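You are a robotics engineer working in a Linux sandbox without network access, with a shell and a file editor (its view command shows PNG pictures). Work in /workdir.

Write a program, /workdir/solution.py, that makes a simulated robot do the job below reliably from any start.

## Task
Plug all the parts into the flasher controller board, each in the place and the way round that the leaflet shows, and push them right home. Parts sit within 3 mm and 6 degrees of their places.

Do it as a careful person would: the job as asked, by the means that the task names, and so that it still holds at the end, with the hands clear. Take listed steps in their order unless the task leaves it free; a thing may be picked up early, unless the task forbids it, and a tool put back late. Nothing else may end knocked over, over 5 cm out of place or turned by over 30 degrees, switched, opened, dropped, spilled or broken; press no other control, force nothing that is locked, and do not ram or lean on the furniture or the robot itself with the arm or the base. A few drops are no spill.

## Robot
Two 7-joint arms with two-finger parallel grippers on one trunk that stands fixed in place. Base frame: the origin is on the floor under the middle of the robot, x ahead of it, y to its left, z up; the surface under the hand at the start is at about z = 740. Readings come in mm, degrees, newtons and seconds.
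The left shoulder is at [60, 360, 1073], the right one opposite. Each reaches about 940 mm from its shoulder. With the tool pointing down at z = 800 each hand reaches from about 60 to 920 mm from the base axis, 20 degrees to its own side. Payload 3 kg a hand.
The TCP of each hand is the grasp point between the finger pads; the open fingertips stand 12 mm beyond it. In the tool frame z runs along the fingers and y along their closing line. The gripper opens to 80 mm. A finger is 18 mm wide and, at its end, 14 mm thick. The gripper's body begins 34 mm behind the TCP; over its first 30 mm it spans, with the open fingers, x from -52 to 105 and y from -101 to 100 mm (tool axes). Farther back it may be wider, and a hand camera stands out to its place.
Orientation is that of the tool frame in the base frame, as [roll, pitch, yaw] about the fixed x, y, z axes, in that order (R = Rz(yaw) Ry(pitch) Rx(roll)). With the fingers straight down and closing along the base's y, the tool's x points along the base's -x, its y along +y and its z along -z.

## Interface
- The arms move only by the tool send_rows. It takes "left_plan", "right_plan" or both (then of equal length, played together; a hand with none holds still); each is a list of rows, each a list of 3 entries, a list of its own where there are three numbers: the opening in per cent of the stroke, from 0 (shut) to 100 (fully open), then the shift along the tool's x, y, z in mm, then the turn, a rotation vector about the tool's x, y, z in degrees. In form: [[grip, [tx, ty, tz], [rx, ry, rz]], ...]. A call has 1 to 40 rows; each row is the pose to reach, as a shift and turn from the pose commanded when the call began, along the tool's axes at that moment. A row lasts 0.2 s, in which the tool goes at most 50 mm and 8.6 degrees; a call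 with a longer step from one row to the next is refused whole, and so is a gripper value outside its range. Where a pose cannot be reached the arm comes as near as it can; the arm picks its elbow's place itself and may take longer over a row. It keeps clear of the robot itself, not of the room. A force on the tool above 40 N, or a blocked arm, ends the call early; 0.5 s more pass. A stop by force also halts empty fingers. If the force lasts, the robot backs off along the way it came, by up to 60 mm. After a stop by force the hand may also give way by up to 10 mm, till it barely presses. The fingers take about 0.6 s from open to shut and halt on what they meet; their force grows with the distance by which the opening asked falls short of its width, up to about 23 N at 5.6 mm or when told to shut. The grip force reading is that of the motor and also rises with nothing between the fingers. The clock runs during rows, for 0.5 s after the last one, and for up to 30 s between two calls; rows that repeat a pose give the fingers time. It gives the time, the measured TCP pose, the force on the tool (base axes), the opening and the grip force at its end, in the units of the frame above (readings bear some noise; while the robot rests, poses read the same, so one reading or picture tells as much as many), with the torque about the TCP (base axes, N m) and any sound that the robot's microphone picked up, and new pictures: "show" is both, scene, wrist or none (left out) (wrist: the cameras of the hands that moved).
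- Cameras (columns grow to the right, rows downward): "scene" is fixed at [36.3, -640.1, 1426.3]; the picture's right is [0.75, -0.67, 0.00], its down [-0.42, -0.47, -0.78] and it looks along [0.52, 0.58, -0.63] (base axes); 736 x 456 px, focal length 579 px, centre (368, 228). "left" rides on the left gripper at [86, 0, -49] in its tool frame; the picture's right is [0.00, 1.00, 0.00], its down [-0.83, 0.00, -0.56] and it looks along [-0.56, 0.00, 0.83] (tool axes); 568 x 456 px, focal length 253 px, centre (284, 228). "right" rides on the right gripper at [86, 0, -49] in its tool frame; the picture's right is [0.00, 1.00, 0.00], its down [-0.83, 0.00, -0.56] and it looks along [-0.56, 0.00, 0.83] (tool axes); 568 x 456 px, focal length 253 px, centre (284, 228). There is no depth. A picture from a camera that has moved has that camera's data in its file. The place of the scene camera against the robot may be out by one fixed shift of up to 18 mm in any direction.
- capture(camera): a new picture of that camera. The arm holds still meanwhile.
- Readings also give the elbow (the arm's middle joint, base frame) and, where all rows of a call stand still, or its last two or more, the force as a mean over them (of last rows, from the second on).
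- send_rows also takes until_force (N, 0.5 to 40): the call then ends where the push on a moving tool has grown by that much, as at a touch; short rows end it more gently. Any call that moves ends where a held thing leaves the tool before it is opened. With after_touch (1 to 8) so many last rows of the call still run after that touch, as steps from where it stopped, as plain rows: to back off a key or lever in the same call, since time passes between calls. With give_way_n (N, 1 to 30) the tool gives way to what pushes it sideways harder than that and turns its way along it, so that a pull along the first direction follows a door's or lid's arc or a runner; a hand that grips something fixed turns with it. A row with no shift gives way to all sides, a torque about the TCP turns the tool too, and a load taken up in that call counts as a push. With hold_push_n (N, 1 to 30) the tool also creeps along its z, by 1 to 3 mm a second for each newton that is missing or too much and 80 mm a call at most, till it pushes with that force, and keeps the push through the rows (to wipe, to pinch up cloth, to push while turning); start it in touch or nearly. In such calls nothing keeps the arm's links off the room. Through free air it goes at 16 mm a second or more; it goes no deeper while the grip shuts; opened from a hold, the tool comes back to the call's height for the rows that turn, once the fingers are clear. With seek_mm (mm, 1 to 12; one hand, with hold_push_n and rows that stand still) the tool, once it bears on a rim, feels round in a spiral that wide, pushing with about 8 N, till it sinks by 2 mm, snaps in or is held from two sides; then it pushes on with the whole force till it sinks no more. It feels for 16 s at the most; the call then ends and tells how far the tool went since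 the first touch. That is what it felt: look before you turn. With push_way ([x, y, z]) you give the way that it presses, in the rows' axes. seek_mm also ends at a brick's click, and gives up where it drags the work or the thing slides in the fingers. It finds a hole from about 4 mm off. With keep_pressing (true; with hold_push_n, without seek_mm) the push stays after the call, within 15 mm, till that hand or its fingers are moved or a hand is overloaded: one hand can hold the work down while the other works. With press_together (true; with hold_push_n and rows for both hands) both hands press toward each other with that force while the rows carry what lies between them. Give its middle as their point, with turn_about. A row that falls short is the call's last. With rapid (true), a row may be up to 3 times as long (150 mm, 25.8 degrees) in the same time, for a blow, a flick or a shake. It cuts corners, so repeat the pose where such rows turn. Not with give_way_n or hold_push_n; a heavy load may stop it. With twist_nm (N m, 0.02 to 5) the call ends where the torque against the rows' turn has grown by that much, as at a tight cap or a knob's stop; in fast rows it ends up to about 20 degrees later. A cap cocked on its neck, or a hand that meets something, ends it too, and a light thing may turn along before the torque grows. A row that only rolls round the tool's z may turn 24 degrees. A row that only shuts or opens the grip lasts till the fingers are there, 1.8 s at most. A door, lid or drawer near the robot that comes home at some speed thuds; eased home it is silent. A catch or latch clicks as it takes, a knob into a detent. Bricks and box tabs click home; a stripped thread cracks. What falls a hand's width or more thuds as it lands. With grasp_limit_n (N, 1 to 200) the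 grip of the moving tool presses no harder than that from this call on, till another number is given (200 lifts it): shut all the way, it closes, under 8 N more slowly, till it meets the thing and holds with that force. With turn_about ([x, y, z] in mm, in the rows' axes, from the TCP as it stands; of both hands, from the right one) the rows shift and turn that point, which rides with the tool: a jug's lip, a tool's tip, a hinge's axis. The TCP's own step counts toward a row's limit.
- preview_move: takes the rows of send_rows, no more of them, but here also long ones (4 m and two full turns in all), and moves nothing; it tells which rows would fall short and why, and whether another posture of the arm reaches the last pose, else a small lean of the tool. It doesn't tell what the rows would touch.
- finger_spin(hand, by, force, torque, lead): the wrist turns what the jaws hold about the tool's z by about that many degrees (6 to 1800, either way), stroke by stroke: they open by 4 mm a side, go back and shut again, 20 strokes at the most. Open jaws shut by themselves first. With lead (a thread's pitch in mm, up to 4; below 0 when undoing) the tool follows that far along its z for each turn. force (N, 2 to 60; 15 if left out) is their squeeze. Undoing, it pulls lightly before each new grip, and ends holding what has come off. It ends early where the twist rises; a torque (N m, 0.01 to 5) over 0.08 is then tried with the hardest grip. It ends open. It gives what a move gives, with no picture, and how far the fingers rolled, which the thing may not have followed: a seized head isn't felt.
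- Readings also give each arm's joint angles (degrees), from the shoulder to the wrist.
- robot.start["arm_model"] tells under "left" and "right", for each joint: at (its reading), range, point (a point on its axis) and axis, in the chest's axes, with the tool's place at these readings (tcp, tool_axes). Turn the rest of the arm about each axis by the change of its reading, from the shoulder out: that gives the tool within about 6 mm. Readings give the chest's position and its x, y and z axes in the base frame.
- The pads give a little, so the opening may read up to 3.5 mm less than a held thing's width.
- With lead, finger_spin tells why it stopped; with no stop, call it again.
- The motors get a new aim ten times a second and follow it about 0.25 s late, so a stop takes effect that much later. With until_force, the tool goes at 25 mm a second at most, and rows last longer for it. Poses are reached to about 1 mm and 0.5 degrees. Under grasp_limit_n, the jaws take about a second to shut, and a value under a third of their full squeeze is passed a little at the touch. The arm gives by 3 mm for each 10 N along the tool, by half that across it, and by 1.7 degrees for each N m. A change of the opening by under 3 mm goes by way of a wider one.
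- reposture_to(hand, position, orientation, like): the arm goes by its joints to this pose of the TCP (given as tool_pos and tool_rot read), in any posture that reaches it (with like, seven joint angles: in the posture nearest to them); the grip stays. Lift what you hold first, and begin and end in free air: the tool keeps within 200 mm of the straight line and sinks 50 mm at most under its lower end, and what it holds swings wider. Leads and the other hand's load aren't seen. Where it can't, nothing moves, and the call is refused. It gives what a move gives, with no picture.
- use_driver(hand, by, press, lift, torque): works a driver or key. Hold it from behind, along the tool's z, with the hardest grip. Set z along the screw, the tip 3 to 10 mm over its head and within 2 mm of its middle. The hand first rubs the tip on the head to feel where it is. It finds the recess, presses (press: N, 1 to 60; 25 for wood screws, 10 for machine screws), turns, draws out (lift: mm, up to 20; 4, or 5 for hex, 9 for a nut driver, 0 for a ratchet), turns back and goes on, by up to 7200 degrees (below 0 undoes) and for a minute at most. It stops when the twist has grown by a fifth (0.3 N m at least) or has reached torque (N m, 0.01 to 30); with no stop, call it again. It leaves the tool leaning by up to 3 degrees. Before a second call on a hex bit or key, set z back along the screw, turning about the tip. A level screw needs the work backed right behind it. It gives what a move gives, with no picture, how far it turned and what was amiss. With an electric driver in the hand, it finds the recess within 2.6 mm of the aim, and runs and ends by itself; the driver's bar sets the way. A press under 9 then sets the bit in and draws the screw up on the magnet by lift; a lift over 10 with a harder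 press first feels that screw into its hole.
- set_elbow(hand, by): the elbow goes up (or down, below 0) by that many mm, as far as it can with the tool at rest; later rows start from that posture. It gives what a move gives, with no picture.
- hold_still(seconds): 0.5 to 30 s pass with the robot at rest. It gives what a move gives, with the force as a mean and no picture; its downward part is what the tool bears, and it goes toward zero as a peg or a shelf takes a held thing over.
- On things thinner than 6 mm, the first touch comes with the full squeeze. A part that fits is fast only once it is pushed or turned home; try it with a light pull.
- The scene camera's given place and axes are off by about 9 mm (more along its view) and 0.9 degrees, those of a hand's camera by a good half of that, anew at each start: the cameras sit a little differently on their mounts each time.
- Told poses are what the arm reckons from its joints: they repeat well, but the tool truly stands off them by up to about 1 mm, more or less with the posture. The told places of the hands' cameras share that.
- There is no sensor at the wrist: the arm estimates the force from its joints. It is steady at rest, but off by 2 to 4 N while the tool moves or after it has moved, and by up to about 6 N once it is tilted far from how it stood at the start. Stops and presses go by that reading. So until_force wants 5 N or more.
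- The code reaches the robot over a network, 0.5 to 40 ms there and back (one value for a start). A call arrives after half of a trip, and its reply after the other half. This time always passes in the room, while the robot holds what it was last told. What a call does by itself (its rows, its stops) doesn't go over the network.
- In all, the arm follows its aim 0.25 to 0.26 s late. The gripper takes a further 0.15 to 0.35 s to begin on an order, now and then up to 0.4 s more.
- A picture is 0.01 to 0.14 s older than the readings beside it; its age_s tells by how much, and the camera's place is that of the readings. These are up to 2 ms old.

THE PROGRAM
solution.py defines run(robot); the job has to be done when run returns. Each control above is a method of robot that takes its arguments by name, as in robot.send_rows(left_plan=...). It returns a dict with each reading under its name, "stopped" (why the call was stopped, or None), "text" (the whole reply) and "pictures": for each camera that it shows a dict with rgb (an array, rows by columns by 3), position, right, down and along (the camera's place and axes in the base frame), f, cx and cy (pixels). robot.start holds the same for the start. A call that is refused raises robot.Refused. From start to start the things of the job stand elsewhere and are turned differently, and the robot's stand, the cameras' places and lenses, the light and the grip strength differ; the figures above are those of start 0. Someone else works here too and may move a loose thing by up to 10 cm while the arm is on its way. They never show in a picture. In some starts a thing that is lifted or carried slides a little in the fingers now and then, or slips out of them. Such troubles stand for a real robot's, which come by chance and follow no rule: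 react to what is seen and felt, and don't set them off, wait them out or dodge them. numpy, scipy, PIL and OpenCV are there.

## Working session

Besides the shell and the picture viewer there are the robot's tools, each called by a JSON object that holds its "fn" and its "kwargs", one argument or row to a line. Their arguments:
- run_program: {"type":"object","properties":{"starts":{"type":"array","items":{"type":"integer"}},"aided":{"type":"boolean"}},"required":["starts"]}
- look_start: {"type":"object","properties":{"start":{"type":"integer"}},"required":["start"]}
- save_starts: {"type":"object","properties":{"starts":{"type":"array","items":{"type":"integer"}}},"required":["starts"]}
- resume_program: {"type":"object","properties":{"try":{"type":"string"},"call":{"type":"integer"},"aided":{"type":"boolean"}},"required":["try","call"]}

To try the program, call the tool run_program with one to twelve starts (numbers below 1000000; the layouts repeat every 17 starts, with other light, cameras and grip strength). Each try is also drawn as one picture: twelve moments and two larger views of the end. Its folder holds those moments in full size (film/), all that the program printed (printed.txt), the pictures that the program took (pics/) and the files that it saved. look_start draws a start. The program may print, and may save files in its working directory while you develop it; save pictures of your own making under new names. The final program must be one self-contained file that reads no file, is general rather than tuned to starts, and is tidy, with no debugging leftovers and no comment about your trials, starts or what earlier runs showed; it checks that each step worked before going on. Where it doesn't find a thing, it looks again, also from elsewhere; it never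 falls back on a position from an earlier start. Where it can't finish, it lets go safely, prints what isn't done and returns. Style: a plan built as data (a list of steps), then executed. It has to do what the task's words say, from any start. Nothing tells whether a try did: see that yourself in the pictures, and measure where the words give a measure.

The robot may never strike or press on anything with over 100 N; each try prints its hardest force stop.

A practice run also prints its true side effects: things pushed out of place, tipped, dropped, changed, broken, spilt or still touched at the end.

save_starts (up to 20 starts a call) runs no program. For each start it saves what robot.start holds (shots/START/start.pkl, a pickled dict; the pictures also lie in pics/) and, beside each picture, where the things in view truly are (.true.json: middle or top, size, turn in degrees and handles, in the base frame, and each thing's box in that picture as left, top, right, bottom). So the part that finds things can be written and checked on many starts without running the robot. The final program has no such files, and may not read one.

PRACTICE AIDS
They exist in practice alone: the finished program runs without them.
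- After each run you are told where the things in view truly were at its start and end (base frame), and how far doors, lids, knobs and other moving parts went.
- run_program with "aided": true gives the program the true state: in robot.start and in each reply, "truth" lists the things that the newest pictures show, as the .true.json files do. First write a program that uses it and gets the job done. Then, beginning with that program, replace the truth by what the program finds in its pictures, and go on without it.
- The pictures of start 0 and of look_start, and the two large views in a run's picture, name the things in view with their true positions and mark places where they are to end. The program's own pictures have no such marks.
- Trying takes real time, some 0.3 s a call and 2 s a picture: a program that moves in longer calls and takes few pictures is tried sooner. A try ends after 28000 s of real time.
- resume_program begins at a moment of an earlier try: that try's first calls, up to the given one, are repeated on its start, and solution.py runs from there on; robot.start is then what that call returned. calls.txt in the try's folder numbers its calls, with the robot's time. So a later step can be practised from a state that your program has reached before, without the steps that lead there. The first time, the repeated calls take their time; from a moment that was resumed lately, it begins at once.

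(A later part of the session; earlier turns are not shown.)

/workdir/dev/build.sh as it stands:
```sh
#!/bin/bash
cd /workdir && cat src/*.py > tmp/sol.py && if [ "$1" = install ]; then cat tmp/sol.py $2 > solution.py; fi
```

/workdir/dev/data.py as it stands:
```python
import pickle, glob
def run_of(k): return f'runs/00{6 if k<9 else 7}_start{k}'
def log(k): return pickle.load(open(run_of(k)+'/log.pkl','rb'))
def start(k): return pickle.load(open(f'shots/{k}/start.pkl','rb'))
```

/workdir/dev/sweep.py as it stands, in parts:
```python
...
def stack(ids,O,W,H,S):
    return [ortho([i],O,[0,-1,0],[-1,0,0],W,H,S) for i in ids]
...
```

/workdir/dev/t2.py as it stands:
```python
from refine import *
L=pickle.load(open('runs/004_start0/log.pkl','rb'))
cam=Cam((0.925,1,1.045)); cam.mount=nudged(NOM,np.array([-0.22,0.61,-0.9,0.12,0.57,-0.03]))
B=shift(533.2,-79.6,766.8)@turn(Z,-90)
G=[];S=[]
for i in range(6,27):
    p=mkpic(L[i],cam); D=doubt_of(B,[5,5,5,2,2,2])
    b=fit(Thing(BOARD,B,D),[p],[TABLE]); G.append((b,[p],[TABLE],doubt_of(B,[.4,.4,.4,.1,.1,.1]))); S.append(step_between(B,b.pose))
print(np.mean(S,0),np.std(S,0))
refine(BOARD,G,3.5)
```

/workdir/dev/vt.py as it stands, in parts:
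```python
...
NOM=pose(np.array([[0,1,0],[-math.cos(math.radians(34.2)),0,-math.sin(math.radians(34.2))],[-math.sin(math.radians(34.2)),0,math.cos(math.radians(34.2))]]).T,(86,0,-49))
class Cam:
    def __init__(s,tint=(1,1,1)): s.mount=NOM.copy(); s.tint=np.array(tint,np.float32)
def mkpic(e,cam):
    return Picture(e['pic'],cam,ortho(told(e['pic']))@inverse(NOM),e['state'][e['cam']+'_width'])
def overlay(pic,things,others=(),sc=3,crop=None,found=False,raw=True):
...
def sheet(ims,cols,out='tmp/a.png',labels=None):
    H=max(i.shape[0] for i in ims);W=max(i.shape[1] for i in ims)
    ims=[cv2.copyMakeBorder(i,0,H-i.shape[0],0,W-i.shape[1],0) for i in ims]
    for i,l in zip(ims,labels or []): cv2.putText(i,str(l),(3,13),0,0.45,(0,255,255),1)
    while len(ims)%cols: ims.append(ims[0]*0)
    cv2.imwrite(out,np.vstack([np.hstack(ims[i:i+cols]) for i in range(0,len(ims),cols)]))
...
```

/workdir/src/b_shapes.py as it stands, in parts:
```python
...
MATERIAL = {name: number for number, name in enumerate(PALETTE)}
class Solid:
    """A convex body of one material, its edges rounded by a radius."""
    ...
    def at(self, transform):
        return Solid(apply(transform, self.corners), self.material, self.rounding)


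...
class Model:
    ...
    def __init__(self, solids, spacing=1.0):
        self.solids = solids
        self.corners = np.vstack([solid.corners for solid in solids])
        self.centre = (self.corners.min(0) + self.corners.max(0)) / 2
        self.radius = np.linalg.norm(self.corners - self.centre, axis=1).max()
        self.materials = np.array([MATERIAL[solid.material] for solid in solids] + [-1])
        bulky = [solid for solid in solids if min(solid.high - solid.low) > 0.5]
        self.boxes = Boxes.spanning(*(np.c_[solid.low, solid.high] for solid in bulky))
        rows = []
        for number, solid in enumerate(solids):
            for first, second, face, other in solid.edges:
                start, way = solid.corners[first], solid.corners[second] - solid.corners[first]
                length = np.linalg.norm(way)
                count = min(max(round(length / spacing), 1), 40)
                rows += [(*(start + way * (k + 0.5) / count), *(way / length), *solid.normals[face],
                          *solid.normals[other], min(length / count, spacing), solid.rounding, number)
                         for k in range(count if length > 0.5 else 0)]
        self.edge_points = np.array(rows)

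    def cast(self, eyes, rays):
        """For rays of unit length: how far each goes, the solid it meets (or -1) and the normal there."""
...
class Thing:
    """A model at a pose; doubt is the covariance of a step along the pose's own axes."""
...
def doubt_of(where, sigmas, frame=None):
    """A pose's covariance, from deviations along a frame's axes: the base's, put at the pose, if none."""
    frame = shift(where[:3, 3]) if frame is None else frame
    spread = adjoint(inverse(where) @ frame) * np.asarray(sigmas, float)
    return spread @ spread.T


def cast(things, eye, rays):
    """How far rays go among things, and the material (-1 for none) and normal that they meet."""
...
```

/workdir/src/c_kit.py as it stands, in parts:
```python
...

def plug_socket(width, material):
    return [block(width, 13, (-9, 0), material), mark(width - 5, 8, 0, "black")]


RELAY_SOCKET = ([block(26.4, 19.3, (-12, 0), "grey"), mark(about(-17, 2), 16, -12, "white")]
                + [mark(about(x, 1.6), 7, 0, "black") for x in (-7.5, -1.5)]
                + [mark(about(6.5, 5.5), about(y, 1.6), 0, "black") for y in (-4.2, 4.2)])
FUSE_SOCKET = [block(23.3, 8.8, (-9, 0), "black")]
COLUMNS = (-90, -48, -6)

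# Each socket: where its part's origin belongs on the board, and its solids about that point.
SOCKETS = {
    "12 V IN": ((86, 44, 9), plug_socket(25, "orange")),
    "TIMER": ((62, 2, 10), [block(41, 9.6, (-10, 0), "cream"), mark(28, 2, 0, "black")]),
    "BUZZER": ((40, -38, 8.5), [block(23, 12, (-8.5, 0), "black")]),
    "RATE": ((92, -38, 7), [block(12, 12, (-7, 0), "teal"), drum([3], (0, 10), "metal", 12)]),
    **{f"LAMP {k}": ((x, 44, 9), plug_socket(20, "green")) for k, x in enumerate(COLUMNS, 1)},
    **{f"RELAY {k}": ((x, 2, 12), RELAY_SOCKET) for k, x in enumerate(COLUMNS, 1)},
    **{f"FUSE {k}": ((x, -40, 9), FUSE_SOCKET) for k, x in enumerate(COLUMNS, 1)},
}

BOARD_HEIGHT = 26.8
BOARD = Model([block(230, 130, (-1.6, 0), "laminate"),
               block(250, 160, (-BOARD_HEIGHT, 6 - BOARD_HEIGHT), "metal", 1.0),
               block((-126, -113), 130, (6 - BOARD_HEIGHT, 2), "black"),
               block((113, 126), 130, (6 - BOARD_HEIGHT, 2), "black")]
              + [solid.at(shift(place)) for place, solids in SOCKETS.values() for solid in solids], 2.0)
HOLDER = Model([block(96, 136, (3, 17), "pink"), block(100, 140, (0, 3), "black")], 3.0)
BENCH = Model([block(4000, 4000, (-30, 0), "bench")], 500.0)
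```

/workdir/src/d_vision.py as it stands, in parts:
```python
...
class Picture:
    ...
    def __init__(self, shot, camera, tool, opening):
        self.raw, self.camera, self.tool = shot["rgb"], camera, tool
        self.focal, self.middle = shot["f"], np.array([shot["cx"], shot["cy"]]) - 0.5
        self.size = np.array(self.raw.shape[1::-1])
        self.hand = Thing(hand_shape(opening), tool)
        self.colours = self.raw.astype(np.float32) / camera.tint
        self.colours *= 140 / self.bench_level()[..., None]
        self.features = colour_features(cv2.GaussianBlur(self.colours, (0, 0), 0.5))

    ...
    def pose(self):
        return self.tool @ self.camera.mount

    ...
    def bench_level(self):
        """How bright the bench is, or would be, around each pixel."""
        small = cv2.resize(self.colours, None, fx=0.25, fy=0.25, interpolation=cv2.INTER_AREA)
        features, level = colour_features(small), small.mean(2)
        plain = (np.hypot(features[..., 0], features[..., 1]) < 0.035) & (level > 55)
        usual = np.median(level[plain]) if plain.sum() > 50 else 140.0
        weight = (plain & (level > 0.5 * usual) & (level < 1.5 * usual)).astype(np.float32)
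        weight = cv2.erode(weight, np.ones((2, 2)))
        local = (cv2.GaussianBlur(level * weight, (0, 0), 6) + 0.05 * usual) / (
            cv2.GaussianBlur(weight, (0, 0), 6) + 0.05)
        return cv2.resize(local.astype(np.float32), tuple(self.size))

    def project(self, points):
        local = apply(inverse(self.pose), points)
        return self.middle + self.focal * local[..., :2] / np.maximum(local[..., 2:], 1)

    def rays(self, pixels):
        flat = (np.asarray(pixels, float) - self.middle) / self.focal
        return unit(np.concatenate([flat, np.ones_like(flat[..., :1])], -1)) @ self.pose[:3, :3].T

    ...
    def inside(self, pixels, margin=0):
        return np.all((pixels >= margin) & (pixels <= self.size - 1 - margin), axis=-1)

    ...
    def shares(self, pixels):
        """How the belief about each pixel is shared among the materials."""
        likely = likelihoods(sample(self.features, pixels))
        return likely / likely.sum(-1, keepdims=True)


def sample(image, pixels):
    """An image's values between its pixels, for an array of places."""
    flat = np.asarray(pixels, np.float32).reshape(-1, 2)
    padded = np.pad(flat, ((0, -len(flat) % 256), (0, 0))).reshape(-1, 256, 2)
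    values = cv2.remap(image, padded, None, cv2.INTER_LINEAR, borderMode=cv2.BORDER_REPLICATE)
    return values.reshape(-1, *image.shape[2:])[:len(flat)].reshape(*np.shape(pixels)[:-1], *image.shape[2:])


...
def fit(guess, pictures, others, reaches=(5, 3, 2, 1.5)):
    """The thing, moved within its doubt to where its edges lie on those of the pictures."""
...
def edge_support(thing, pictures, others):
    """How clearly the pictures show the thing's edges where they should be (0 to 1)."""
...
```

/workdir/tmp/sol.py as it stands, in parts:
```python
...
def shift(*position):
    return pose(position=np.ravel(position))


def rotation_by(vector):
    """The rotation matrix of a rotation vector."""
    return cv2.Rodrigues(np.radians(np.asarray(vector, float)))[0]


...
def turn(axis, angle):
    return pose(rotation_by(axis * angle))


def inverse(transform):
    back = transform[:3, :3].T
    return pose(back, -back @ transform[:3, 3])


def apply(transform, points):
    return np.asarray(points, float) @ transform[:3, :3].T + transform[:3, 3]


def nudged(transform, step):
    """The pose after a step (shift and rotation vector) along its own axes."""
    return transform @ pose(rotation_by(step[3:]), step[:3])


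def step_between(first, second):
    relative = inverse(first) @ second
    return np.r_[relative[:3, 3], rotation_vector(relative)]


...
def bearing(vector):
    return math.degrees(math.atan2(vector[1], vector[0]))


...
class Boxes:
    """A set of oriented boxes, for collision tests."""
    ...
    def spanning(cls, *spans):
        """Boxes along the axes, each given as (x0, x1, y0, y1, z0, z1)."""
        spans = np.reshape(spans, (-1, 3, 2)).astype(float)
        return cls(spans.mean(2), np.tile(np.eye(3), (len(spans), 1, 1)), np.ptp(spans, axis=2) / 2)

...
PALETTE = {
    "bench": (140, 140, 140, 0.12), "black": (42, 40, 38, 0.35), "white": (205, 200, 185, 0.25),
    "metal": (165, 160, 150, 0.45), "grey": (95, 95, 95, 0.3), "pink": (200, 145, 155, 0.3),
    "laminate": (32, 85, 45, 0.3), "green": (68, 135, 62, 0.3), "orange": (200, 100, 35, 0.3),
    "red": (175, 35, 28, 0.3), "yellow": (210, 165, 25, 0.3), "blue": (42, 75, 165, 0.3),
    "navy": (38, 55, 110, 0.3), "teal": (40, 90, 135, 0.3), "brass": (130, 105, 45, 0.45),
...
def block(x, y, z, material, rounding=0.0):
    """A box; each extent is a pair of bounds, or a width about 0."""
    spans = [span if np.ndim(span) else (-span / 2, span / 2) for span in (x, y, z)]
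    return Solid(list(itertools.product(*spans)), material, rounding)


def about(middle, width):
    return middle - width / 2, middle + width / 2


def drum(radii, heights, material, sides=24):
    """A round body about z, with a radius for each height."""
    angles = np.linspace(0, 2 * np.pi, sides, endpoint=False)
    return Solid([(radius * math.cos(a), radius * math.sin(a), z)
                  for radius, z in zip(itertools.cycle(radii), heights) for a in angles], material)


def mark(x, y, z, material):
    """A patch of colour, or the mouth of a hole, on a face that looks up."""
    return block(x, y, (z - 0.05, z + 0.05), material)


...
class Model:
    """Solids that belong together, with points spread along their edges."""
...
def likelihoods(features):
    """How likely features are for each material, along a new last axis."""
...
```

```bash
cd /workdir && python3 - <<'E'
s=open('src/c_kit.py').read()
a=s.index('def plug_socket'); b=s.index('HOLDER = ')
s=s[:a]+'''def plug_socket(width, material):
    return [block(width, 12.7, (-9.8, 0), material), mark(width - 5.6, 7, -0.7, "black")]


RELAY_SOCKET = ([block(26.3, 19.3, (-12.5, 0), "grey"), mark(about(-16.2, 2.8), 16.4, -12.4, "white")]
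                + [mark(about(x, 1.7), 7.4, -0.7, "black") for x in (-7.3, -1.3)]
                + [mark(about(6.7, 5.8), about(y, 1.8), -0.7, "black") for y in (-4.2, 4.2)])
FUSE_SOCKET = [block(23.1, 9.1, (-9.8, 0), "black")]
COLUMNS = (-90, -48, -6)

# Each socket: where its part's origin belongs on the board, and its solids about that point.
SOCKETS = {
    "12 V IN": ((88, 44, 9.8), plug_socket(24.6, "orange")),
    "TIMER": ((62, 4, 10.8), [block(40.5, 9.2, (-10.8, 0), "cream"), mark(30, 2.4, -0.7, "black")]),
    "BUZZER": ((40, -38, 9.4), [block(23.1, 12.1, (-9.4, 0), "black")]),
    "RATE": ((92, -38, 7.8), [block(14, 14, (-7.8, 0), "teal"), drum([3], (0, 9.2), "metal", 12)]),
    **{f"LAMP {k}": ((x, 44, 9.8), plug_socket(19.5, "green")) for k, x in enumerate(COLUMNS, 1)},
    **{f"RELAY {k}": ((x, 2, 12.5), RELAY_SOCKET) for k, x in enumerate(COLUMNS, 1)},
    **{f"FUSE {k}": ((x, -40, 9.8), FUSE_SOCKET) for k, x in enumerate(COLUMNS, 1)},
}

BOARD_HEIGHT = 26.6
BOARD = Model([block(230, 130, (-1.6, 0), "laminate"),
               block(251.5, 160, (-BOARD_HEIGHT, 6 - BOARD_HEIGHT), "metal", 1.0),
               block((-124, -112.5), 127.5, (6 - BOARD_HEIGHT, 2), "black"),
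               block((112.5, 124), 127.5, (6 - BOARD_HEIGHT, 2), "black")]
              + [solid.at(shift(place)) for place, solids in SOCKETS.values() for solid in solids], 2.0)
'''+s[b:]
open('src/c_kit.py','w').write(s)
E
cd dev && sed -i 's/766.8/766.2/; s/refine(BOARD,G,3.5)/refine(BOARD,G,2.5)/' t2.py && python3 t2.py | awk 'NR<=19 || NR>=31'
```

```text
[ 0.01  0.09  0.21  0.1  -0.11 -0.04] [0.32 0.16 0.18 0.06 0.04 0.03]
0 laminate x -116.75? 116.65? | y -64.98 65.00 | z -0.81? -0.24
1 metal x -125.54 125.76 | y -79.73 79.84 | z -26.60? -20.27
2 black x -124.06 -112.47 | y -62.05 61.98 | z -20.60? 1.89
3 black x 112.49 124.07 | y -62.17 61.95 | z -20.60? 1.92
4 orange x 75.67 100.46 | y 37.64 50.40 | z -0.08 9.93
5 black x 78.50? 97.50? | y 40.50? 47.50? | z 9.05? 9.15?
6 cream x 41.85 82.23 | y -0.80 8.72 | z 0.18 10.96
7 black x 47.00? 77.00? | y 2.80? 5.20? | z 10.05? 10.15?
8 black x 28.53 51.57 | y -44.06 -31.95 | z -0.00 9.39
9 teal x 85.17 98.99 | y -45.01 -31.18 | z 0.15 7.68
10 metal x 89.09 95.19 | y -40.87 -35.05 | z 7.92 16.73
11 green x -99.85 -80.34 | y 37.70 50.35 | z -0.01 9.88
12 black x -96.95? -83.05? | y 40.50? 47.50? | z 9.05? 9.15?
13 green x -57.85 -38.35 | y 37.71 50.39 | z -0.02 9.82
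14 black x -54.95? -41.05? | y 40.50? 47.50? | z 9.05? 9.15?
15 green x -15.75 3.73 | y 37.73 50.36 | z -0.08 9.82
16 black x -12.95? 0.95? | y 40.50? 47.50? | z 9.05? 9.15?
17 grey x -103.27 -76.89 | y -7.65 11.63 | z 0.04 12.48
29 grey x -19.18 7.10 | y -7.65 11.64 | z -0.01 12.41
30 white x -23.53 -20.60 | y -6.34 10.09 | z -0.16 -0.10
31 black x -14.15? -12.45? | y -1.70? 5.70? | z 11.75? 11.85?
32 black x -8.15? -6.45? | y -1.70? 5.70? | z 11.75? 11.85?
33 black x -2.20? 3.60? | y -3.10? -1.30? | z 11.75? 11.85?
34 black x -2.20? 3.60? | y 5.30? 7.10? | z 11.75? 11.85?
35 black x -101.61 -78.54 | y -44.60 -35.43 | z 0.10 9.86
36 black x -59.59 -36.54 | y -44.60 -35.44 | z 0.07 9.87
37 black x -17.56 5.53 | y -44.58 -35.45 | z 0.18 9.88
```

```bash
cd /workdir && python3 - <<'E'
s=open('src/c_kit.py').read()
a=s.index('def plug_socket'); b=s.index('HOLDER = ')
s=s[:a]+'''RELAY_SOCKET = [block(26.3, 19.3, (-12.5, 0), "grey"), mark(about(-16.1, 2.9), 16.4, -12.5, "white")]
COLUMNS = (-90, -48, -6)

# Each socket: where its part's origin belongs on the board, and its solids about that point.
SOCKETS = {
    "12 V IN": ((88, 44, 9.9), [block(24.7, 12.7, (-9.9, 0), "orange")]),
    "TIMER": ((62, 4, 10.9), [block(40.4, 9.5, (-10.9, 0), "cream")]),
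    "BUZZER": ((40, -38, 9.4), [block(23.1, 12.1, (-9.4, 0), "black")]),
    "RATE": ((92, -38, 7.7), [block(13.8, 13.8, (-7.7, 0), "teal"), drum([3], (0, 9), "metal", 12)]),
    **{f"LAMP {k}": ((x, 44, 9.9), [block(19.5, 12.7, (-9.9, 0), "green")]) for k, x in enumerate(COLUMNS, 1)},
    **{f"RELAY {k}": ((x, 2, 12.5), RELAY_SOCKET) for k, x in enumerate(COLUMNS, 1)},
    **{f"FUSE {k}": ((x, -40, 9.9), [block(23.1, 9.1, (-9.9, 0), "black")]) for k, x in enumerate(COLUMNS, 1)},
}

BOARD_HEIGHT = 26.5
BOARD = Model([block(230, 130, (-1.6, 0), "laminate"),
               block(251.3, 159.6, (-BOARD_HEIGHT, -20.3), "metal", 1.0),
               block((-124, -112.5), 124, (-20.3, 1.9), "black"),
               block((112.5, 124), 124, (-20.3, 1.9), "black")]
              + [solid.at(shift(place)) for place, solids in SOCKETS.values() for solid in solids], 2.0)
LEAFLET = Model([Solid([(x, y, z) for x in (-210, 210) for y, z in ((0, 0), (193, 0), (145, 265))], "white")], 10.0)
TAPE = Model([mark(13, 1600, 0.05, "tape")], 20.0)
'''+s[b:]
open('src/c_kit.py','w').write(s)
s=open('src/b_shapes.py').read()
s=s.replace("self.boxes = Boxes.spanning(*(np.c_[solid.low, solid.high] for solid in bulky))","self.boxes = Boxes.spanning(*(np.c_[solid.low, solid.high] for solid in bulky))")
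open('src/b_shapes.py','w').write(s)
E
cat > src/e_scene.py <<'E'


# ----------------------------------------------------------------------------------------------
# Finding the big things, and calibrating the cameras on the board
# ----------------------------------------------------------------------------------------------

BENCH_ABOUT = 740.0
MAP_STEP = 3.0
MAP_GRID = np.stack(np.meshgrid(np.arange(150, 1150, MAP_STEP), np.arange(-750, 750, MAP_STEP)), -1)


def seen_at(picture, points):
    """The pixels of points, and which of them the picture shows past its own hand."""
    pixels = picture.project(points)
    return pixels, picture.inside(pixels) & (sample(picture.clear, pixels / 4) > 0.99)


def map_of(pictures, materials, height):
    """From above: how surely each place at a height shows these materials (-1 to 1; 0 if unseen)."""
    points = np.dstack([MAP_GRID, np.full(MAP_GRID.shape[:2], height)])
    total, count = np.zeros((2, *MAP_GRID.shape[:2]), np.float32)
    for picture in pictures:
        pixels, seen = seen_at(picture, points)
        total[seen] += 2 * picture.shares(pixels[seen])[:, [MATERIAL[name] for name in materials]].sum(1) - 1
        count += seen
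    return total / np.maximum(count, 1)


def best_rectangle(shown, size, yaws, rim=(12, 12, 12, 12)):
    """The place and yaw at which a rectangle best covers a map, with none of it in a rim outside."""
    span = int(math.hypot(*size) / 2 + max(rim) * 1.5) // int(MAP_STEP)
    offsets = np.stack(np.meshgrid(*[np.arange(-span, span + 1) * MAP_STEP] * 2), -1)
    best = (-1.0, None)
    for yaw in yaws:
        x, y = np.moveaxis(offsets @ rotation_by(Z * yaw)[:2, :2], -1, 0)
        beyond = np.stack([-x, x, -y, y], -1) - np.repeat(size, 2) / 2
        within, near = (beyond < 0).all(-1), (beyond < rim).all(-1)
        outside = near & ~within
        kernel = (within / within.sum() - outside / outside.sum()).astype(np.float32) / 2
        _, score, _, (column, row) = cv2.minMaxLoc(cv2.filter2D(shown, -1, kernel, borderType=cv2.BORDER_CONSTANT))
        if score > best[0]:
            best = (score, shift(*MAP_GRID[row, column], 0) @ turn(Z, yaw))
    return best


def find_board(picture):
    """The board as one picture shows it, or None."""
    height = BENCH_ABOUT + BOARD_HEIGHT
    shown = map_of([picture], ("laminate", "green", "grey"), height)
    score, flat = best_rectangle(shown, (225, 130), range(-180, 0, 5))
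    if score < 0.3:
        return None
    around, fits = [Thing(BENCH, shift(0, 0, height - 60))], []
    for yaw in (0, 180):
        start = shift(0, 0, height) @ flat @ turn(Z, yaw)
        guess = Thing(BOARD, start, doubt_of(start, (10, 10, 15, 1.5, 1.5, 4)))
        board = fit(guess, [picture], around, (12, 9, 7, 5, 4, 3, 2, 1.5))
        fits.append((edge_support(board, [picture], around), board))
    support, board = max(fits, key=lambda pair: pair[0])
    return board if support > 0.2 else None


def tint_of(picture, board):
    """The camera's colour cast, from the bare bench before and behind the board."""
    points = [(x, side * y, -BOARD_HEIGHT) for x in range(-150, 150, 6) for y in range(100, 150, 6)
              for side in (-1, 1)]
    pixels, seen = seen_at(picture, apply(board.pose, points))
    colours = sample(cv2.blur(picture.raw, (5, 5)), pixels[seen]) + 1.0
    return np.median(colours / colours.mean(1, keepdims=True), axis=0).astype(np.float32)


TOOL_DOUBT = np.array([0.4, 0.4, 0.4, 0.06, 0.06, 0.06])


def calibrate(sightings):
    """Sets the cameras' mounts so that (picture, board as it shows it) pairs agree; gives the board's pose."""
    cameras = list({picture.camera: None for picture, _ in sightings})
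    mounts, first = [camera.mount for camera in cameras], sightings[0][1].pose
    seen = [(picture.tool, cameras.index(picture.camera), inverse(picture.pose) @ board.pose,
             np.linalg.inv(np.linalg.cholesky(4 * board.doubt + doubt_of(board.pose, TOOL_DOUBT, picture.tool))))
            for picture, board in sightings]

    def misfit(steps):
        steps = steps.reshape(-1, 6)
        board, moved = nudged(first, steps[0]), [nudged(*pair) for pair in zip(mounts, steps[1:])]
        errors = [scale @ step_between(tool @ moved[number] @ local, board) for tool, number, local, scale in seen]
        errors += [step_between(camera.told, mount) / (10, 10, 10, 2, 2, 2) for camera, mount in zip(cameras, moved)]
        return np.r_[np.ravel(errors), board[2, :2] / 0.0005, (board[2, 3] - BENCH_ABOUT - BOARD_HEIGHT) / 3]

    steps = least_squares(misfit, np.zeros(6 + 6 * len(cameras)), loss="soft_l1", f_scale=2).x.reshape(-1, 6)
    for camera, mount, step in zip(cameras, mounts, steps[1:]):
        camera.mount = nudged(mount, step)
    return nudged(first, steps[0])


ON_BENCH = np.array([8, 8, 0.3, 0.1, 0.1, 4])


def find_fittings(pictures, board, bench):
    """The parts holders, the leaflet and the tape, as far as the pictures show them."""
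    level, found = bench.pose[2, 3], []
    facing = bearing(board.pose[:3, 0])

    def add(model, flat):
        start = shift(0, 0, level) @ flat
        guess = Thing(model, start, doubt_of(start, ON_BENCH))
        found.append(fit(guess, pictures, [bench, board, *found], (7, 4, 2)))

    pink = map_of(pictures, ["pink"], level + 17)
    for _ in range(2):
        score, flat = best_rectangle(pink, (96, 136), range(0, 180, 4))
        if score > 0.5:
            add(HOLDER, flat)
            pink[np.linalg.norm(MAP_GRID - flat[:2, 3], axis=2) < 85] = -1
    score, flat = best_rectangle(map_of(pictures, ["white", "cream", "metal"], level), (420, 30),
                                 facing + np.arange(-30, 31, 1.5), (30, 30, 30, 0))
    if score > 0.3:
        add(LEAFLET, flat @ shift(0, -15, 0))
    score, flat = best_rectangle(map_of(pictures, ["tape", "yellow"], level), (12, 400),
                                 facing + np.arange(-10, 11), (9, 9, 0, 0))
    if score > 0.4:
        add(TAPE, flat)
    return found
E
python3 - <<'E'
s=open('/workdir/src/d_vision.py').read()
s=s.replace('''        self.colours = self.raw.astype(np.float32) / camera.tint
''','''        coarse = np.stack(np.meshgrid(*(np.arange(0, side + 4, 4) for side in self.size)), -1)
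        hidden = cast([self.hand], self.eye, self.rays(coarse.reshape(-1, 2)))[1] >= 0
        self.clear = (~hidden).reshape(coarse.shape[:2]).astype(np.float32)
        self.colours = self.raw.astype(np.float32) / camera.tint
''')
s=s.replace("(level > 55)\n","(level > 55)\n        plain &= self.clear[:len(level), :level.shape[1]] > 0\n")
open('/workdir/src/d_vision.py','w').write(s)
s=open('/workdir/dev/vt.py').read()
s=s.replace("s.mount=NOM.copy();","s.mount=NOM.copy(); s.told=NOM.copy();")
open('/workdir/dev/vt.py','w').write(s)
E
cat > dev/t3.py <<'E'
from vt import *
def survey(k):
    L=log(k); cams={h:Cam() for h in('left','right')}; S=[]; ok=''
    for i,e in enumerate(L):
        if i not in (0,1,4,5,6,7,10,11,12,13): continue
        cam=cams[e['cam']]; p=mkpic(e,cam); b=find_board(p); ok+='.x'[b is None]
        if b is None: continue
        if (cam.tint==1).all(): cam.tint=tint_of(p,b)
        S.append((p,b))
    loc=[inverse(p.pose)@b.pose for p,b in S]
    B=calibrate(S); res=np.array([step_between(B,p.pose@l) for (p,b),l in zip(S,loc)])
    print(k,ok,B[:3,3],round(bearing(B[:3,0]),2),'L',step_between(NOM,cams['left'].mount).round(1),'R',step_between(NOM,cams['right'].mount).round(1),'res',abs(res).max(0)[:3].round(1))
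    return cams,B
if __name__=='__main__':
    out={}
    for k in range(17):
        cams,B=survey(k); out[k]=({h:(c.mount,c.tint) for h,c in cams.items()},B)
    pickle.dump(out,open('tmp/cal.pkl','wb'))
E
cd dev && time python3 t3.py
```

```text
0 .......... [533.95 -78.59 768.6 ] -89.72 L [ 1.1  1.4 -4.8  0.7 -0.1 -1. ] R [-1.   2.1 -2.3 -0.   0.5 -0.4] res [41.4  1.   5.4]
1 ..x....x.. [679.58   3.77 743.68] -91.41 L [-12.1  -2.   22.6   0.   -0.5   2.2] R [ 5.2 -2.1 32.1  0.  -0.9  1.4] res [49.1 10.8  7.4]
2 .....x.... [532.32 120.96 767.26] -90.02 L [ 1.2 -6.8  1.7  0.3 -0.2  0.3] R [ 1.3 -0.  -9.8 -0.2  0.5 -0.2] res [0.4 0.4 3.4]
3 .......... [682.68 -79.56 764.93] -89.79 L [-1.4 -3.2 -0.5 -0.3 -0.1 -0. ] R [ 0.9 -1.8  0.8  0.3  0.4 -0.7] res [47.5  3.  12.1]
4 ..x....... [584.63 120.44 763.36] -89.91 L [ 2.5  4.6 -0.4  0.6 -0.  -0.3] R [-2.5 -0.6 -3.7 -0.4  0.2 -0.1] res [23.2  1.9  1.1]
5 ..xx.x.... [586.07  19.04 768.55] -91.02 L [-18.6  -1.1   7.8  -1.1   1.2   1.2] R [-0.9 -0.9  5.8 -0.9 -0.3  1.1] res [40.7  4.1 11.9]
6 .......... [532.6  120.02 765.62] -89.91 L [-2.5 -0.7  2.6  0.1  0.5  0.1] R [-4.4 -4.6 -4.9  0.3 -0.   0.3] res [1.  0.3 1.2]
7 ..x....... [734.1  -81.64 767.16] -90.33 L [-6.2  3.  -8.8 -0.6  0.5  0.4] R [ 1.5 -1.3 -2.4 -0.   0.4  0.5] res [51.7  9.2 20.5]
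8 .......... [533.35 121.04 766.98] -89.99 L [-0.3  0.3  2.6 -0.5  0.2 -0.3] R [  3.2   4.3 -11.4  -0.5   0.1  -0.1] res [40.2  0.4  4.8]
9 ..x...x... [629.57  63.14 749.57] -90.21 L [-4.9 -4.2  8.2 -0.2  0.4  0.1] R [10.9 -8.2 22.4 -0.2 -0.  -0. ] res [24.7  4.5  2.1]
10 ....x..... [634.83 -28.46 762.87] -90.2 L [ 0.1  2.  15.6  0.3 -0.2  0.2] R [-0.8  2.9 -1.8  0.3 -0.3  0.7] res [39.8  2.4  1.5]
11 .......... [680.07  22.75 764.22] -90.46 L [-14.3  -2.5  -3.7   0.3  -1.4   0.9] R [ 1.9  2.3  9.1 -0.1 -0.6  0.2] res [27.6 12.8  4.8]
12 .x........ [580.85  73.59 764.96] -89.9 L [-10.5  -3.5   2.8  -0.5  -0.6  -0.1] R [ 3.7 -3.  -3.5  0.3 -0.1 -0.1] res [26.5 14.   1.9]
13 ...xxx.... [483.21  69.72 766.88] -90.04 L [-29.9  -5.6   5.5   0.4  -0.4   0.4] R [-0.2  1.8  1.8 -0.3  0.4  0.1] res [21.6  0.3  1.6]
14 .....x.... [632.88 -30.99 765.14] -90.04 L [-20.6   2.1   8.8   0.3  -0.9   0.2] R [ 6.   5.4 -3.2 -0.3  0.2  0.4] res [13.9  0.7  0.9]
15 ..x..x.... [583.6   20.69 766.05] -90.22 L [-40.7  -5.9  14.6  -0.9   5.1   0.3] R [ 4.2 -2.   4.3 -0.4 -0.1 -0.2] res [42.3  9.2 36.4]
16 .x...xxx.. [660.4   36.15 765.  ] -91.35 L [-3.1 25.  16.5 -1.  -1.3  1.5] R [-14.5  24.6   2.9   0.4  -0.3   1.6] res [13.5  3.4  6.2]
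real	1m54.896s
user	1m52.998s
sys	0m0.857s
```

```bash
cd /workdir && cat >> dev/vt.py <<'E'
SHOW=np.array([c[:3] for c in PALETTE.values()],np.uint8); SHOW[MATERIAL['unknown']]=(255,0,255); SHOW[MATERIAL['metal']]=(0,255,255); SHOW[MATERIAL['grey']]=(90,60,120)
def labels(p):
    l=likelihoods(p.features).argmax(2); im=SHOW[l][...,::-1].copy(); im[cv2.resize(p.clear,None,fx=4,fy=4)[:456,:568]<.5]//=3
    return np.ascontiguousarray(im[::-1,::-1])
E
cat > dev/t4.py <<'E'
from vt import *
C=pickle.load(open('tmp/cal.pkl','rb')); ims=[]
for k,i in((1,4),(5,5),(9,4)):
    e=log(k)[i]; p=mkpic(e,Cam(C[k][0][e['cam']][1])); ims+=[labels(p)]
    shown = map_of([p], ("laminate", "green", "grey"), 766.5); ims.append(cv2.cvtColor(np.uint8((shown+1)*127).T[::-1,::-1].copy(),cv2.COLOR_GRAY2BGR)); ims.append(overlay(p,[],sc=1))
sheet(ims,3)
E
cd dev && python3 t4.py
```

```text
(no output)
```

View /workdir/tmp/a.png

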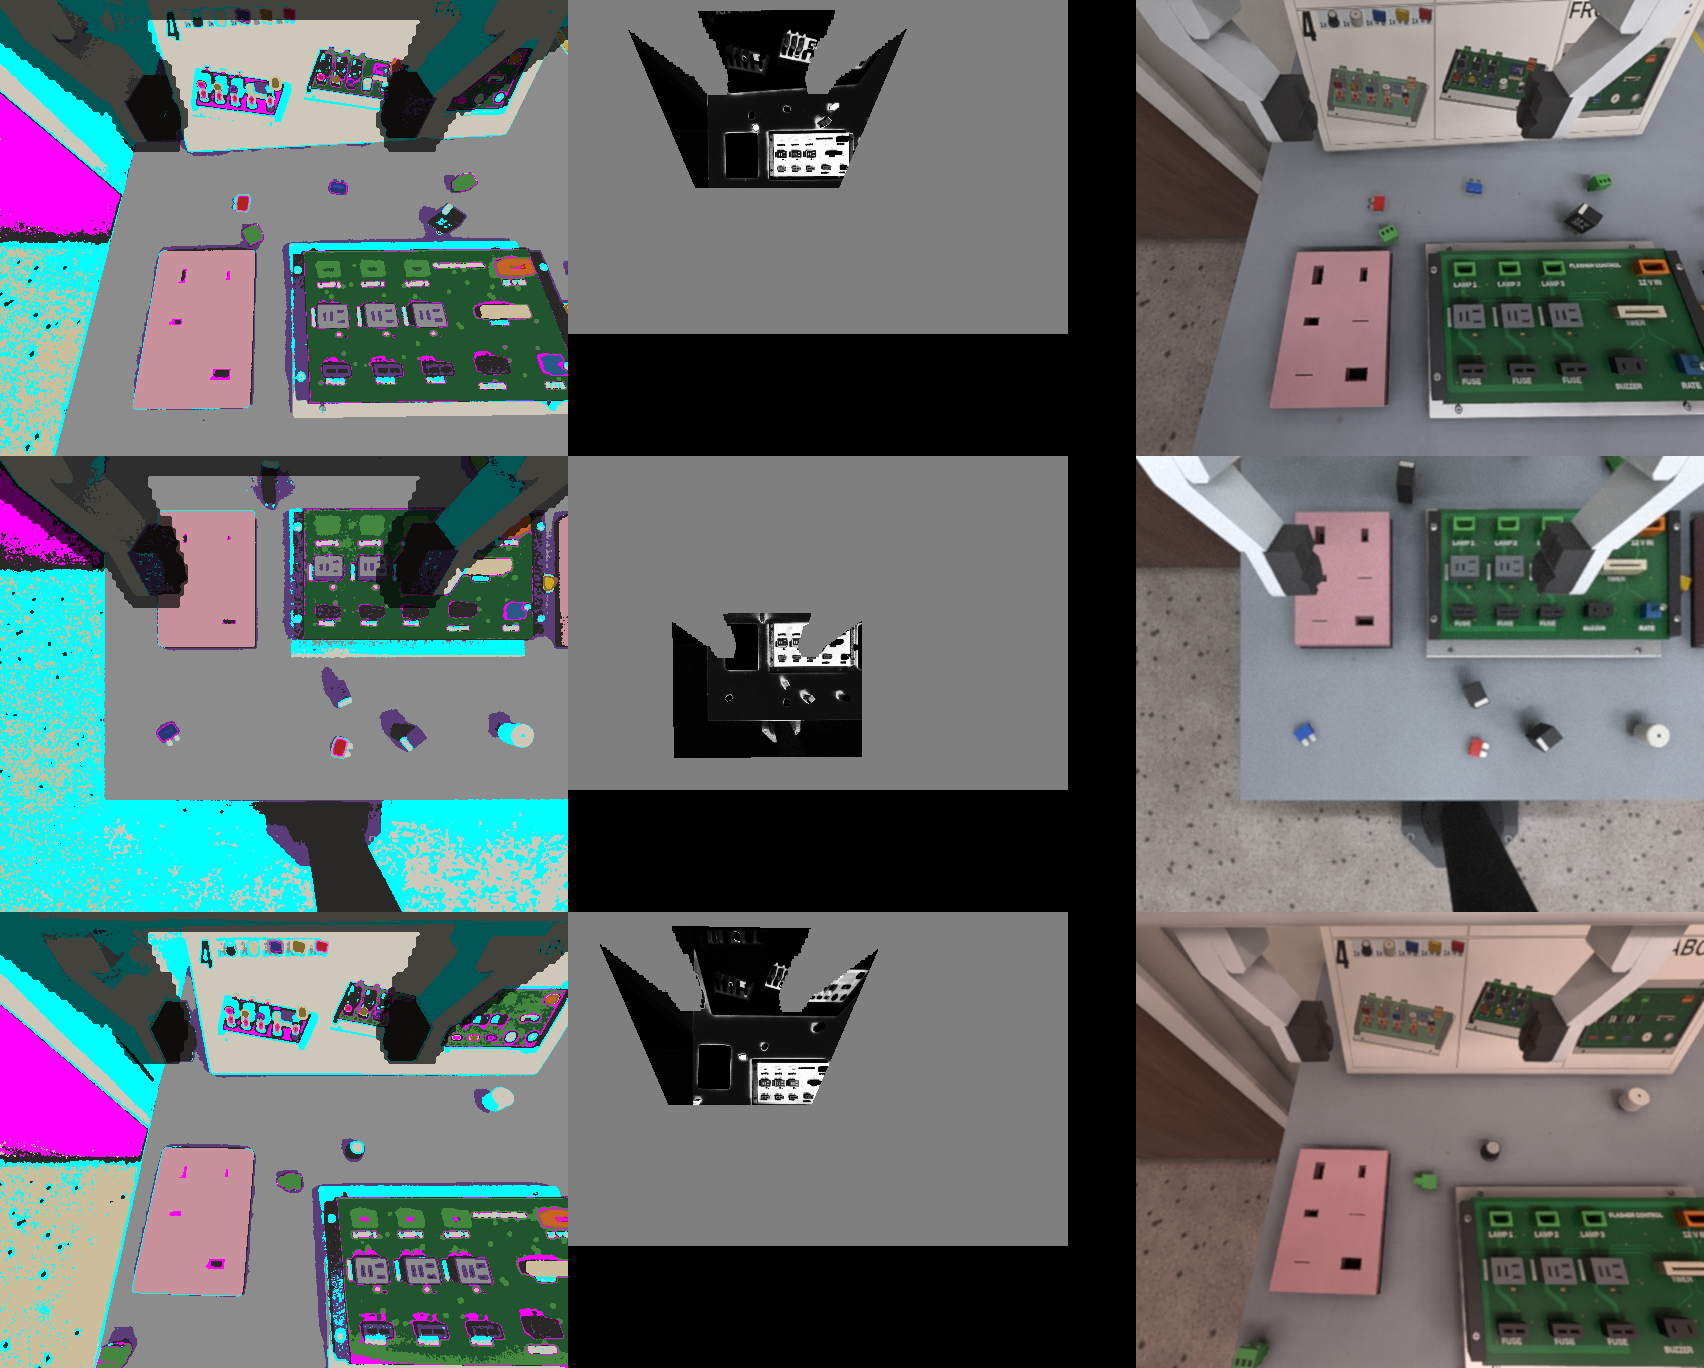

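```bash
cd /workdir && python3 - <<'E'
s=open('src/e_scene.py').read()
a=s.index('def best_rectangle'); b=s.index('def tint_of')
s=s[:a]+'''def best_place(shown, model, materials, window, yaws):
    """How well (-1 to 1), and where at best, a window about a model's origin matches a map."""
    span = int(math.hypot(*window) / MAP_STEP)
    steps = np.arange(-span, span + 1) * MAP_STEP
    grid = np.stack(np.meshgrid(steps, steps, [1000.0]), -1).reshape(-1, 3)
    met = model.cast(grid, np.tile(-Z, (len(grid), 1)))[1]
    within = np.all(np.abs(grid[:, :2]) <= window, axis=1)
    marked = np.isin(model.materials[met], [MATERIAL[name] for name in materials])
    wanted, unwanted = within & marked, within & ~marked
    pattern = np.float32(wanted / wanted.sum() - unwanted / unwanted.sum()).reshape(len(steps), -1) / 2
    best = (-1.0, None)
    for yaw in yaws:
        kernel = cv2.warpAffine(pattern, cv2.getRotationMatrix2D((span, span), -float(yaw), 1), pattern.shape)
        _, score, _, (column, row) = cv2.minMaxLoc(cv2.filter2D(shown, -1, kernel, borderType=cv2.BORDER_CONSTANT))
        if score > best[0]:
            best = (score, shift(*MAP_GRID[row, column], 0) @ turn(Z, yaw))
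    return best


def find_board(picture, yaws=range(0, 360, 4)):
    """The board as one picture shows it, or None."""
    height, greens = BENCH_ABOUT + BOARD_HEIGHT, ("laminate", "green")
    score, flat = best_place(map_of([picture], greens, height + 4), BOARD, greens, (128, 76), yaws)
    if score < 0.25:
        return None
    start, around = shift(0, 0, height) @ flat, [Thing(BENCH, shift(0, 0, height - 60))]
    guess = Thing(BOARD, start, doubt_of(start, (10, 10, 15, 1, 1, 4)))
    board = fit(guess, [picture], around, (12, 9, 7, 5, 4, 3, 2, 1.5))
    return board if edge_support(board, [picture], around) > 0.25 else None


'''+s[b:]
a=s.index('    def add(model, flat):')
s=s[:a]+'''    for model, materials, height, window, yaws, count in (
            (HOLDER, ["pink"], 17, (60, 80), np.arange(0, 180, 4), 2),
            (LEAFLET, ["white", "cream", "metal"], 0, (240, 30), facing + np.arange(-30, 31, 1.5), 1),
            (TAPE, ["tape", "yellow"], 0, (16, 200), facing + np.arange(-10, 11), 1)):
        shown = map_of(pictures, materials, level + height)
        for _ in range(count):
            score, flat = best_place(shown, model, materials, window, yaws)
            if score > 0.35:
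                start = shift(0, 0, level) @ flat
                guess = Thing(model, start, doubt_of(start, ON_BENCH))
                found.append(fit(guess, pictures, [bench, board, *found], (7, 4, 2)))
                shown[np.linalg.norm(MAP_GRID - flat[:2, 3], axis=2) < 85] = -1
    return found
'''
open('src/e_scene.py','w').write(s)
s=open('src/d_vision.py').read()
s=s.replace("        plain &= self.clear[:len(level), :level.shape[1]] > 0\n","""        on_board = cv2.morphologyEx(np.uint8(features[..., 0] < -0.25), cv2.MORPH_CLOSE, np.ones((19, 19)))
        plain &= (self.clear[:len(level), :level.shape[1]] > 0) & (on_board == 0)
""")
open('src/d_vision.py','w').write(s)
s=open('dev/t3.py').read()
s=s.replace("b=find_board(p);","b=find_board(p,*([bearing(S[0][1].pose[:3,0])+np.arange(-4,5,2)] if S else []));")
open('dev/t3.py','w').write(s)
E
cd dev && time python3 t3.py
```

```text
0 .......... [533.25 -79.96 767.22] -90.02 L [ 0.5  1.1 -3.2  0.6 -0.1 -0.7] R [-0.6  0.7 -1.8  0.1  0.6 -0. ] res [1.  0.3 1.6]
1 .......... [683.04  19.57 766.44] -89.91 L [-0.9 -0.9 -1.1  0.1  0.1  0.7] R [-5.4  4.3 10.1  0.1 -0.1 -0.1] res [1.  0.9 1.9]
2 .......... [532.84 120.51 767.78] -90.04 L [ 0.7 -6.2  1.3  0.3 -0.2  0.3] R [  0.8   0.4 -10.2  -0.2   0.5  -0.1] res [0.5 0.5 3.3]
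3 .......... [683.01 -79.85 764.32] -89.96 L [-0.6 -2.8 -0.3 -0.2 -0.1  0.1] R [ 0.8 -1.8  1.3  0.3  0.4 -0.5] res [0.5 0.5 0.9]
4 .......... [582.65 119.35 764.92] -89.89 L [ 1.5  1.7 -2.1  0.5  0.  -0.3] R [-3.2 -1.9 -5.7 -0.3  0.2 -0.1] res [1.2 0.4 1.2]
5 .......... [582.91  20.2  767.06] -89.87 L [ 2.9  0.1  3.4 -0.  -0.   0.3] R [ 0.4 -1.3  6.7 -0.7 -0.1  0. ] res [1.1 0.3 1.7]
6 .......... [532.61 120.01 765.64] -89.91 L [-2.5 -0.7  2.5  0.1  0.5  0.1] R [-4.4 -4.6 -4.9  0.3 -0.   0.3] res [1.  0.3 1.2]
7 .......... [733.99 -80.67 766.68] -89.98 L [-5.5  2.5 -8.1 -0.5  0.3  0.1] R [ 1.4 -0.5 -1.7  0.1  0.5  0.2] res [1.4 0.5 1.6]
8 .......... [533.44 120.74 766.73] -90.02 L [-0.5  0.4  2.8 -0.5  0.3 -0.3] R [  3.1   4.  -11.5  -0.5   0.1  -0. ] res [0.6 0.3 1.3]
9 .......... [634.    70.72 767.37] -90.0 L [ 2.3  0.2 -9.2 -0.3  0.4 -0.1] R [ 0.6 -0.9  5.1  0.2 -0.3 -0.3] res [0.7 0.6 0.9]
10 .......... [633.52 -30.43 765.22] -89.97 L [ 0.   0.1 12.8  0.2 -0.2 -0.1] R [-2.6  2.4 -4.4  0.3 -0.3  0.5] res [0.2 0.4 0.5]
11 .......... [682.52  19.74 766.57] -90.03 L [-2.2  0.2 -7.7  0.4 -0.   0.4] R [-1.1  4.4  7.2 -0.2 -0.3 -0.2] res [0.5 0.3 1.1]
12 .......... [583.04  70.55 767.13] -90.01 L [ 4.3 -0.6  0.1 -0.5  0.3 -0. ] R [ 1.  -2.  -5.7  0.2 -0.1  0.1] res [1.1 0.4 1.7]
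13 .......... [482.58  70.   765.43] -90.02 L [-4.  -7.   7.1  0.4 -0.3  0.4] R [ 0.6  0.8  2.9 -0.3  0.3  0.1] res [1.3 0.4 1.3]
14 .......... [632.93 -29.98 764.19] -90.01 L [-2.2  2.8  9.4  0.4  0.   0.2] R [ 6.8  5.5 -2.1 -0.3  0.2  0.3] res [0.6 0.6 0.9]
15 .......... [583.21  20.04 767.18] -90.04 L [ 2.7 -2.8  4.3  0.  -0.2  0.1] R [ 3.5 -1.9  3.1 -0.3  0.  -0.3] res [1.2 0.4 1.7]
16 .......... [632.85  20.2  765.84] -89.97 L [ 2.1 -0.1  7.8 -0.1  0.1 -0.1] R [ 0.1 -2.2 -5.7  0.1 -0.1  0.1] res [0.3 0.2 0.4]
real	0m49.636s
user	0m49.119s
sys	0m0.736s
```

```bash
cd /workdir && cat > dev/t4.py <<'E'
from vt import *
L=pickle.load(open('runs/004_start0/log.pkl','rb'))
cam=Cam((0.925,1,1.045)); cam.mount=nudged(NOM,np.array([-0.22,0.61,-0.9,0.12,0.57,-0.03]))
ims=[]
for i,crop in((33,(80,290,220,440)),(3,(200,290,340,440))):
    p=mkpic(L[i],cam); im=overlay(p,[],sc=6,crop=crop)[::-1,::-1].copy(); w=L[i]['state']['right_width']; print(w)
    for x,y,z in itertools.product((-9,9),(0,14),(-7,12)):
        q=p.project(apply(p.tool,(x,-w/2-y,z))); cv2.circle(im,tuple(np.int32((q-crop[:2]+.5)*6)),3,(0,0,255) if x>0 else (0,255,0),-1)
    ims.append(im[::-1,::-1].copy())
sheet(ims,2)
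E
cd dev && python3 t4.py
```

```text
79.6
16.0
```

View /workdir/tmp/a.png

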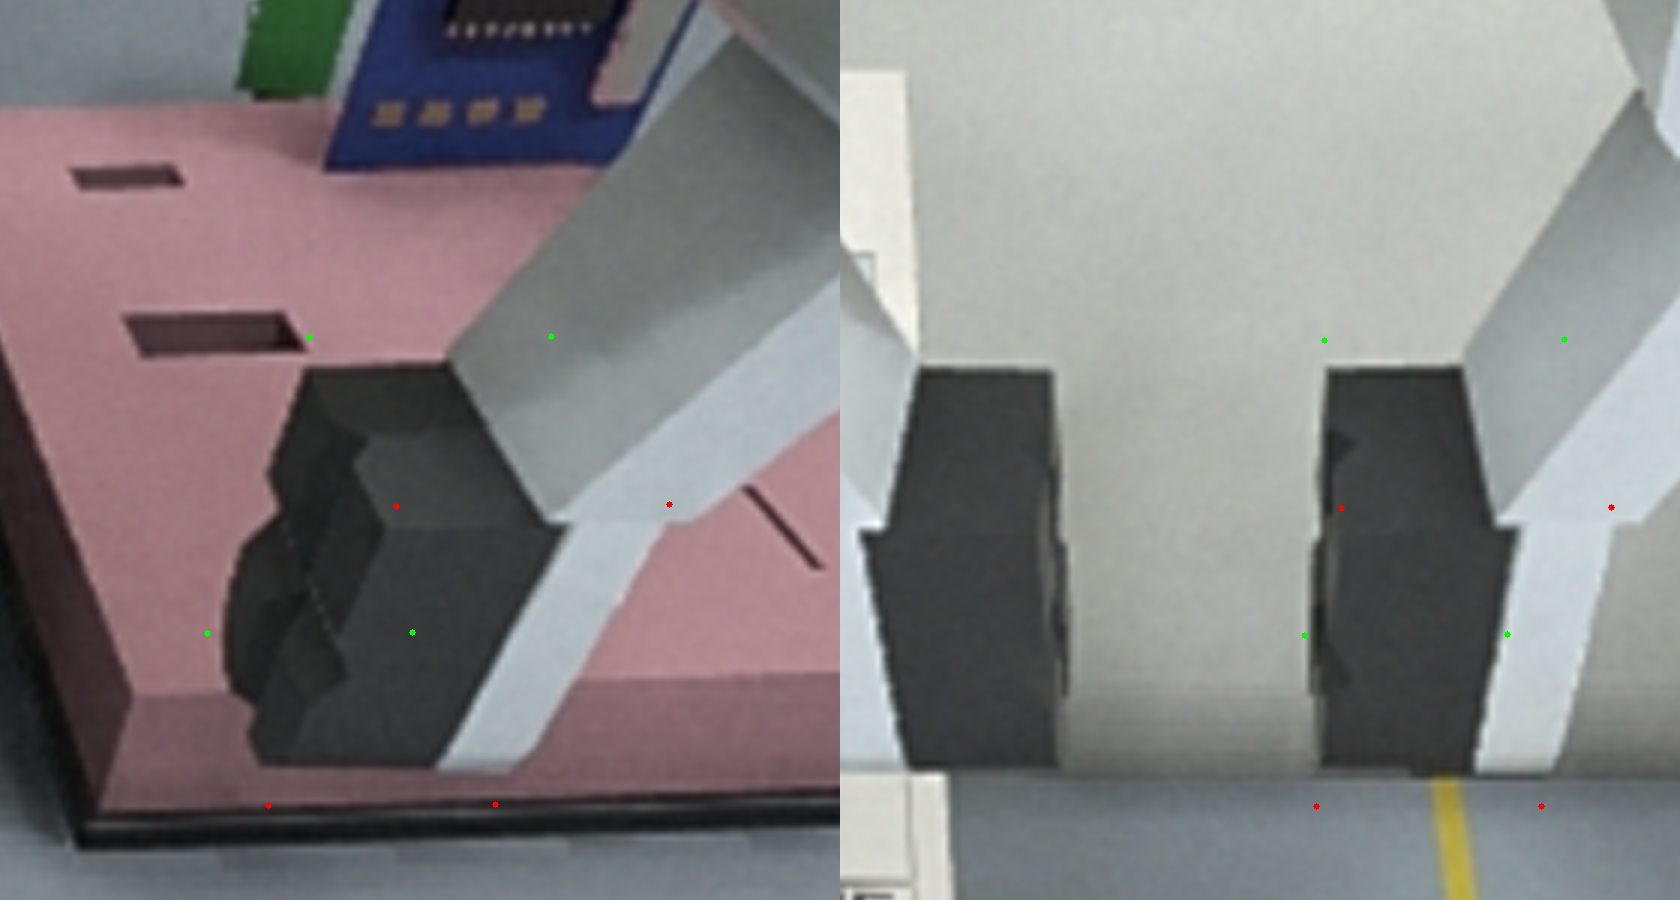

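```bash
cd /workdir && cat > dev/t4.py <<'E'
from vt import *
L=pickle.load(open('runs/005_start0/log.pkl','rb')); C=pickle.load(open('tmp/cal.pkl','rb'))[0][0]
cam=Cam(C['left'][1]); cam.mount=C['left'][0]
ims=[]
for i in (0,1,2,3,4,30):
    p=mkpic(L[i],cam); st=L[i]['state']; T=pose(Rotation.from_euler('xyz',st['right_tool_rot'],degrees=True).as_matrix(),st['right_tool_pos']); w=st['right_width']
    c=p.project(T[:3,3]).astype(int); crop=np.r_[c-70,c+70]; im=overlay(p,[],sc=4,crop=tuple(crop))[::-1,::-1].copy()
    for s in(-1,1):
      for x,y,z in itertools.product((-9,9),(0,14),(-7,12)):
        q=p.project(apply(T,(x,s*(w/2+y),z))); cv2.circle(im,tuple(np.int32((q-crop[:2]+.5)*4)),2,(0,0,255) if x>0 else (0,255,0),-1)
    ims.append(im[::-1,::-1].copy())
sheet(ims,3)
E
cd dev && python3 t4.py
```

```text
(no output)
```

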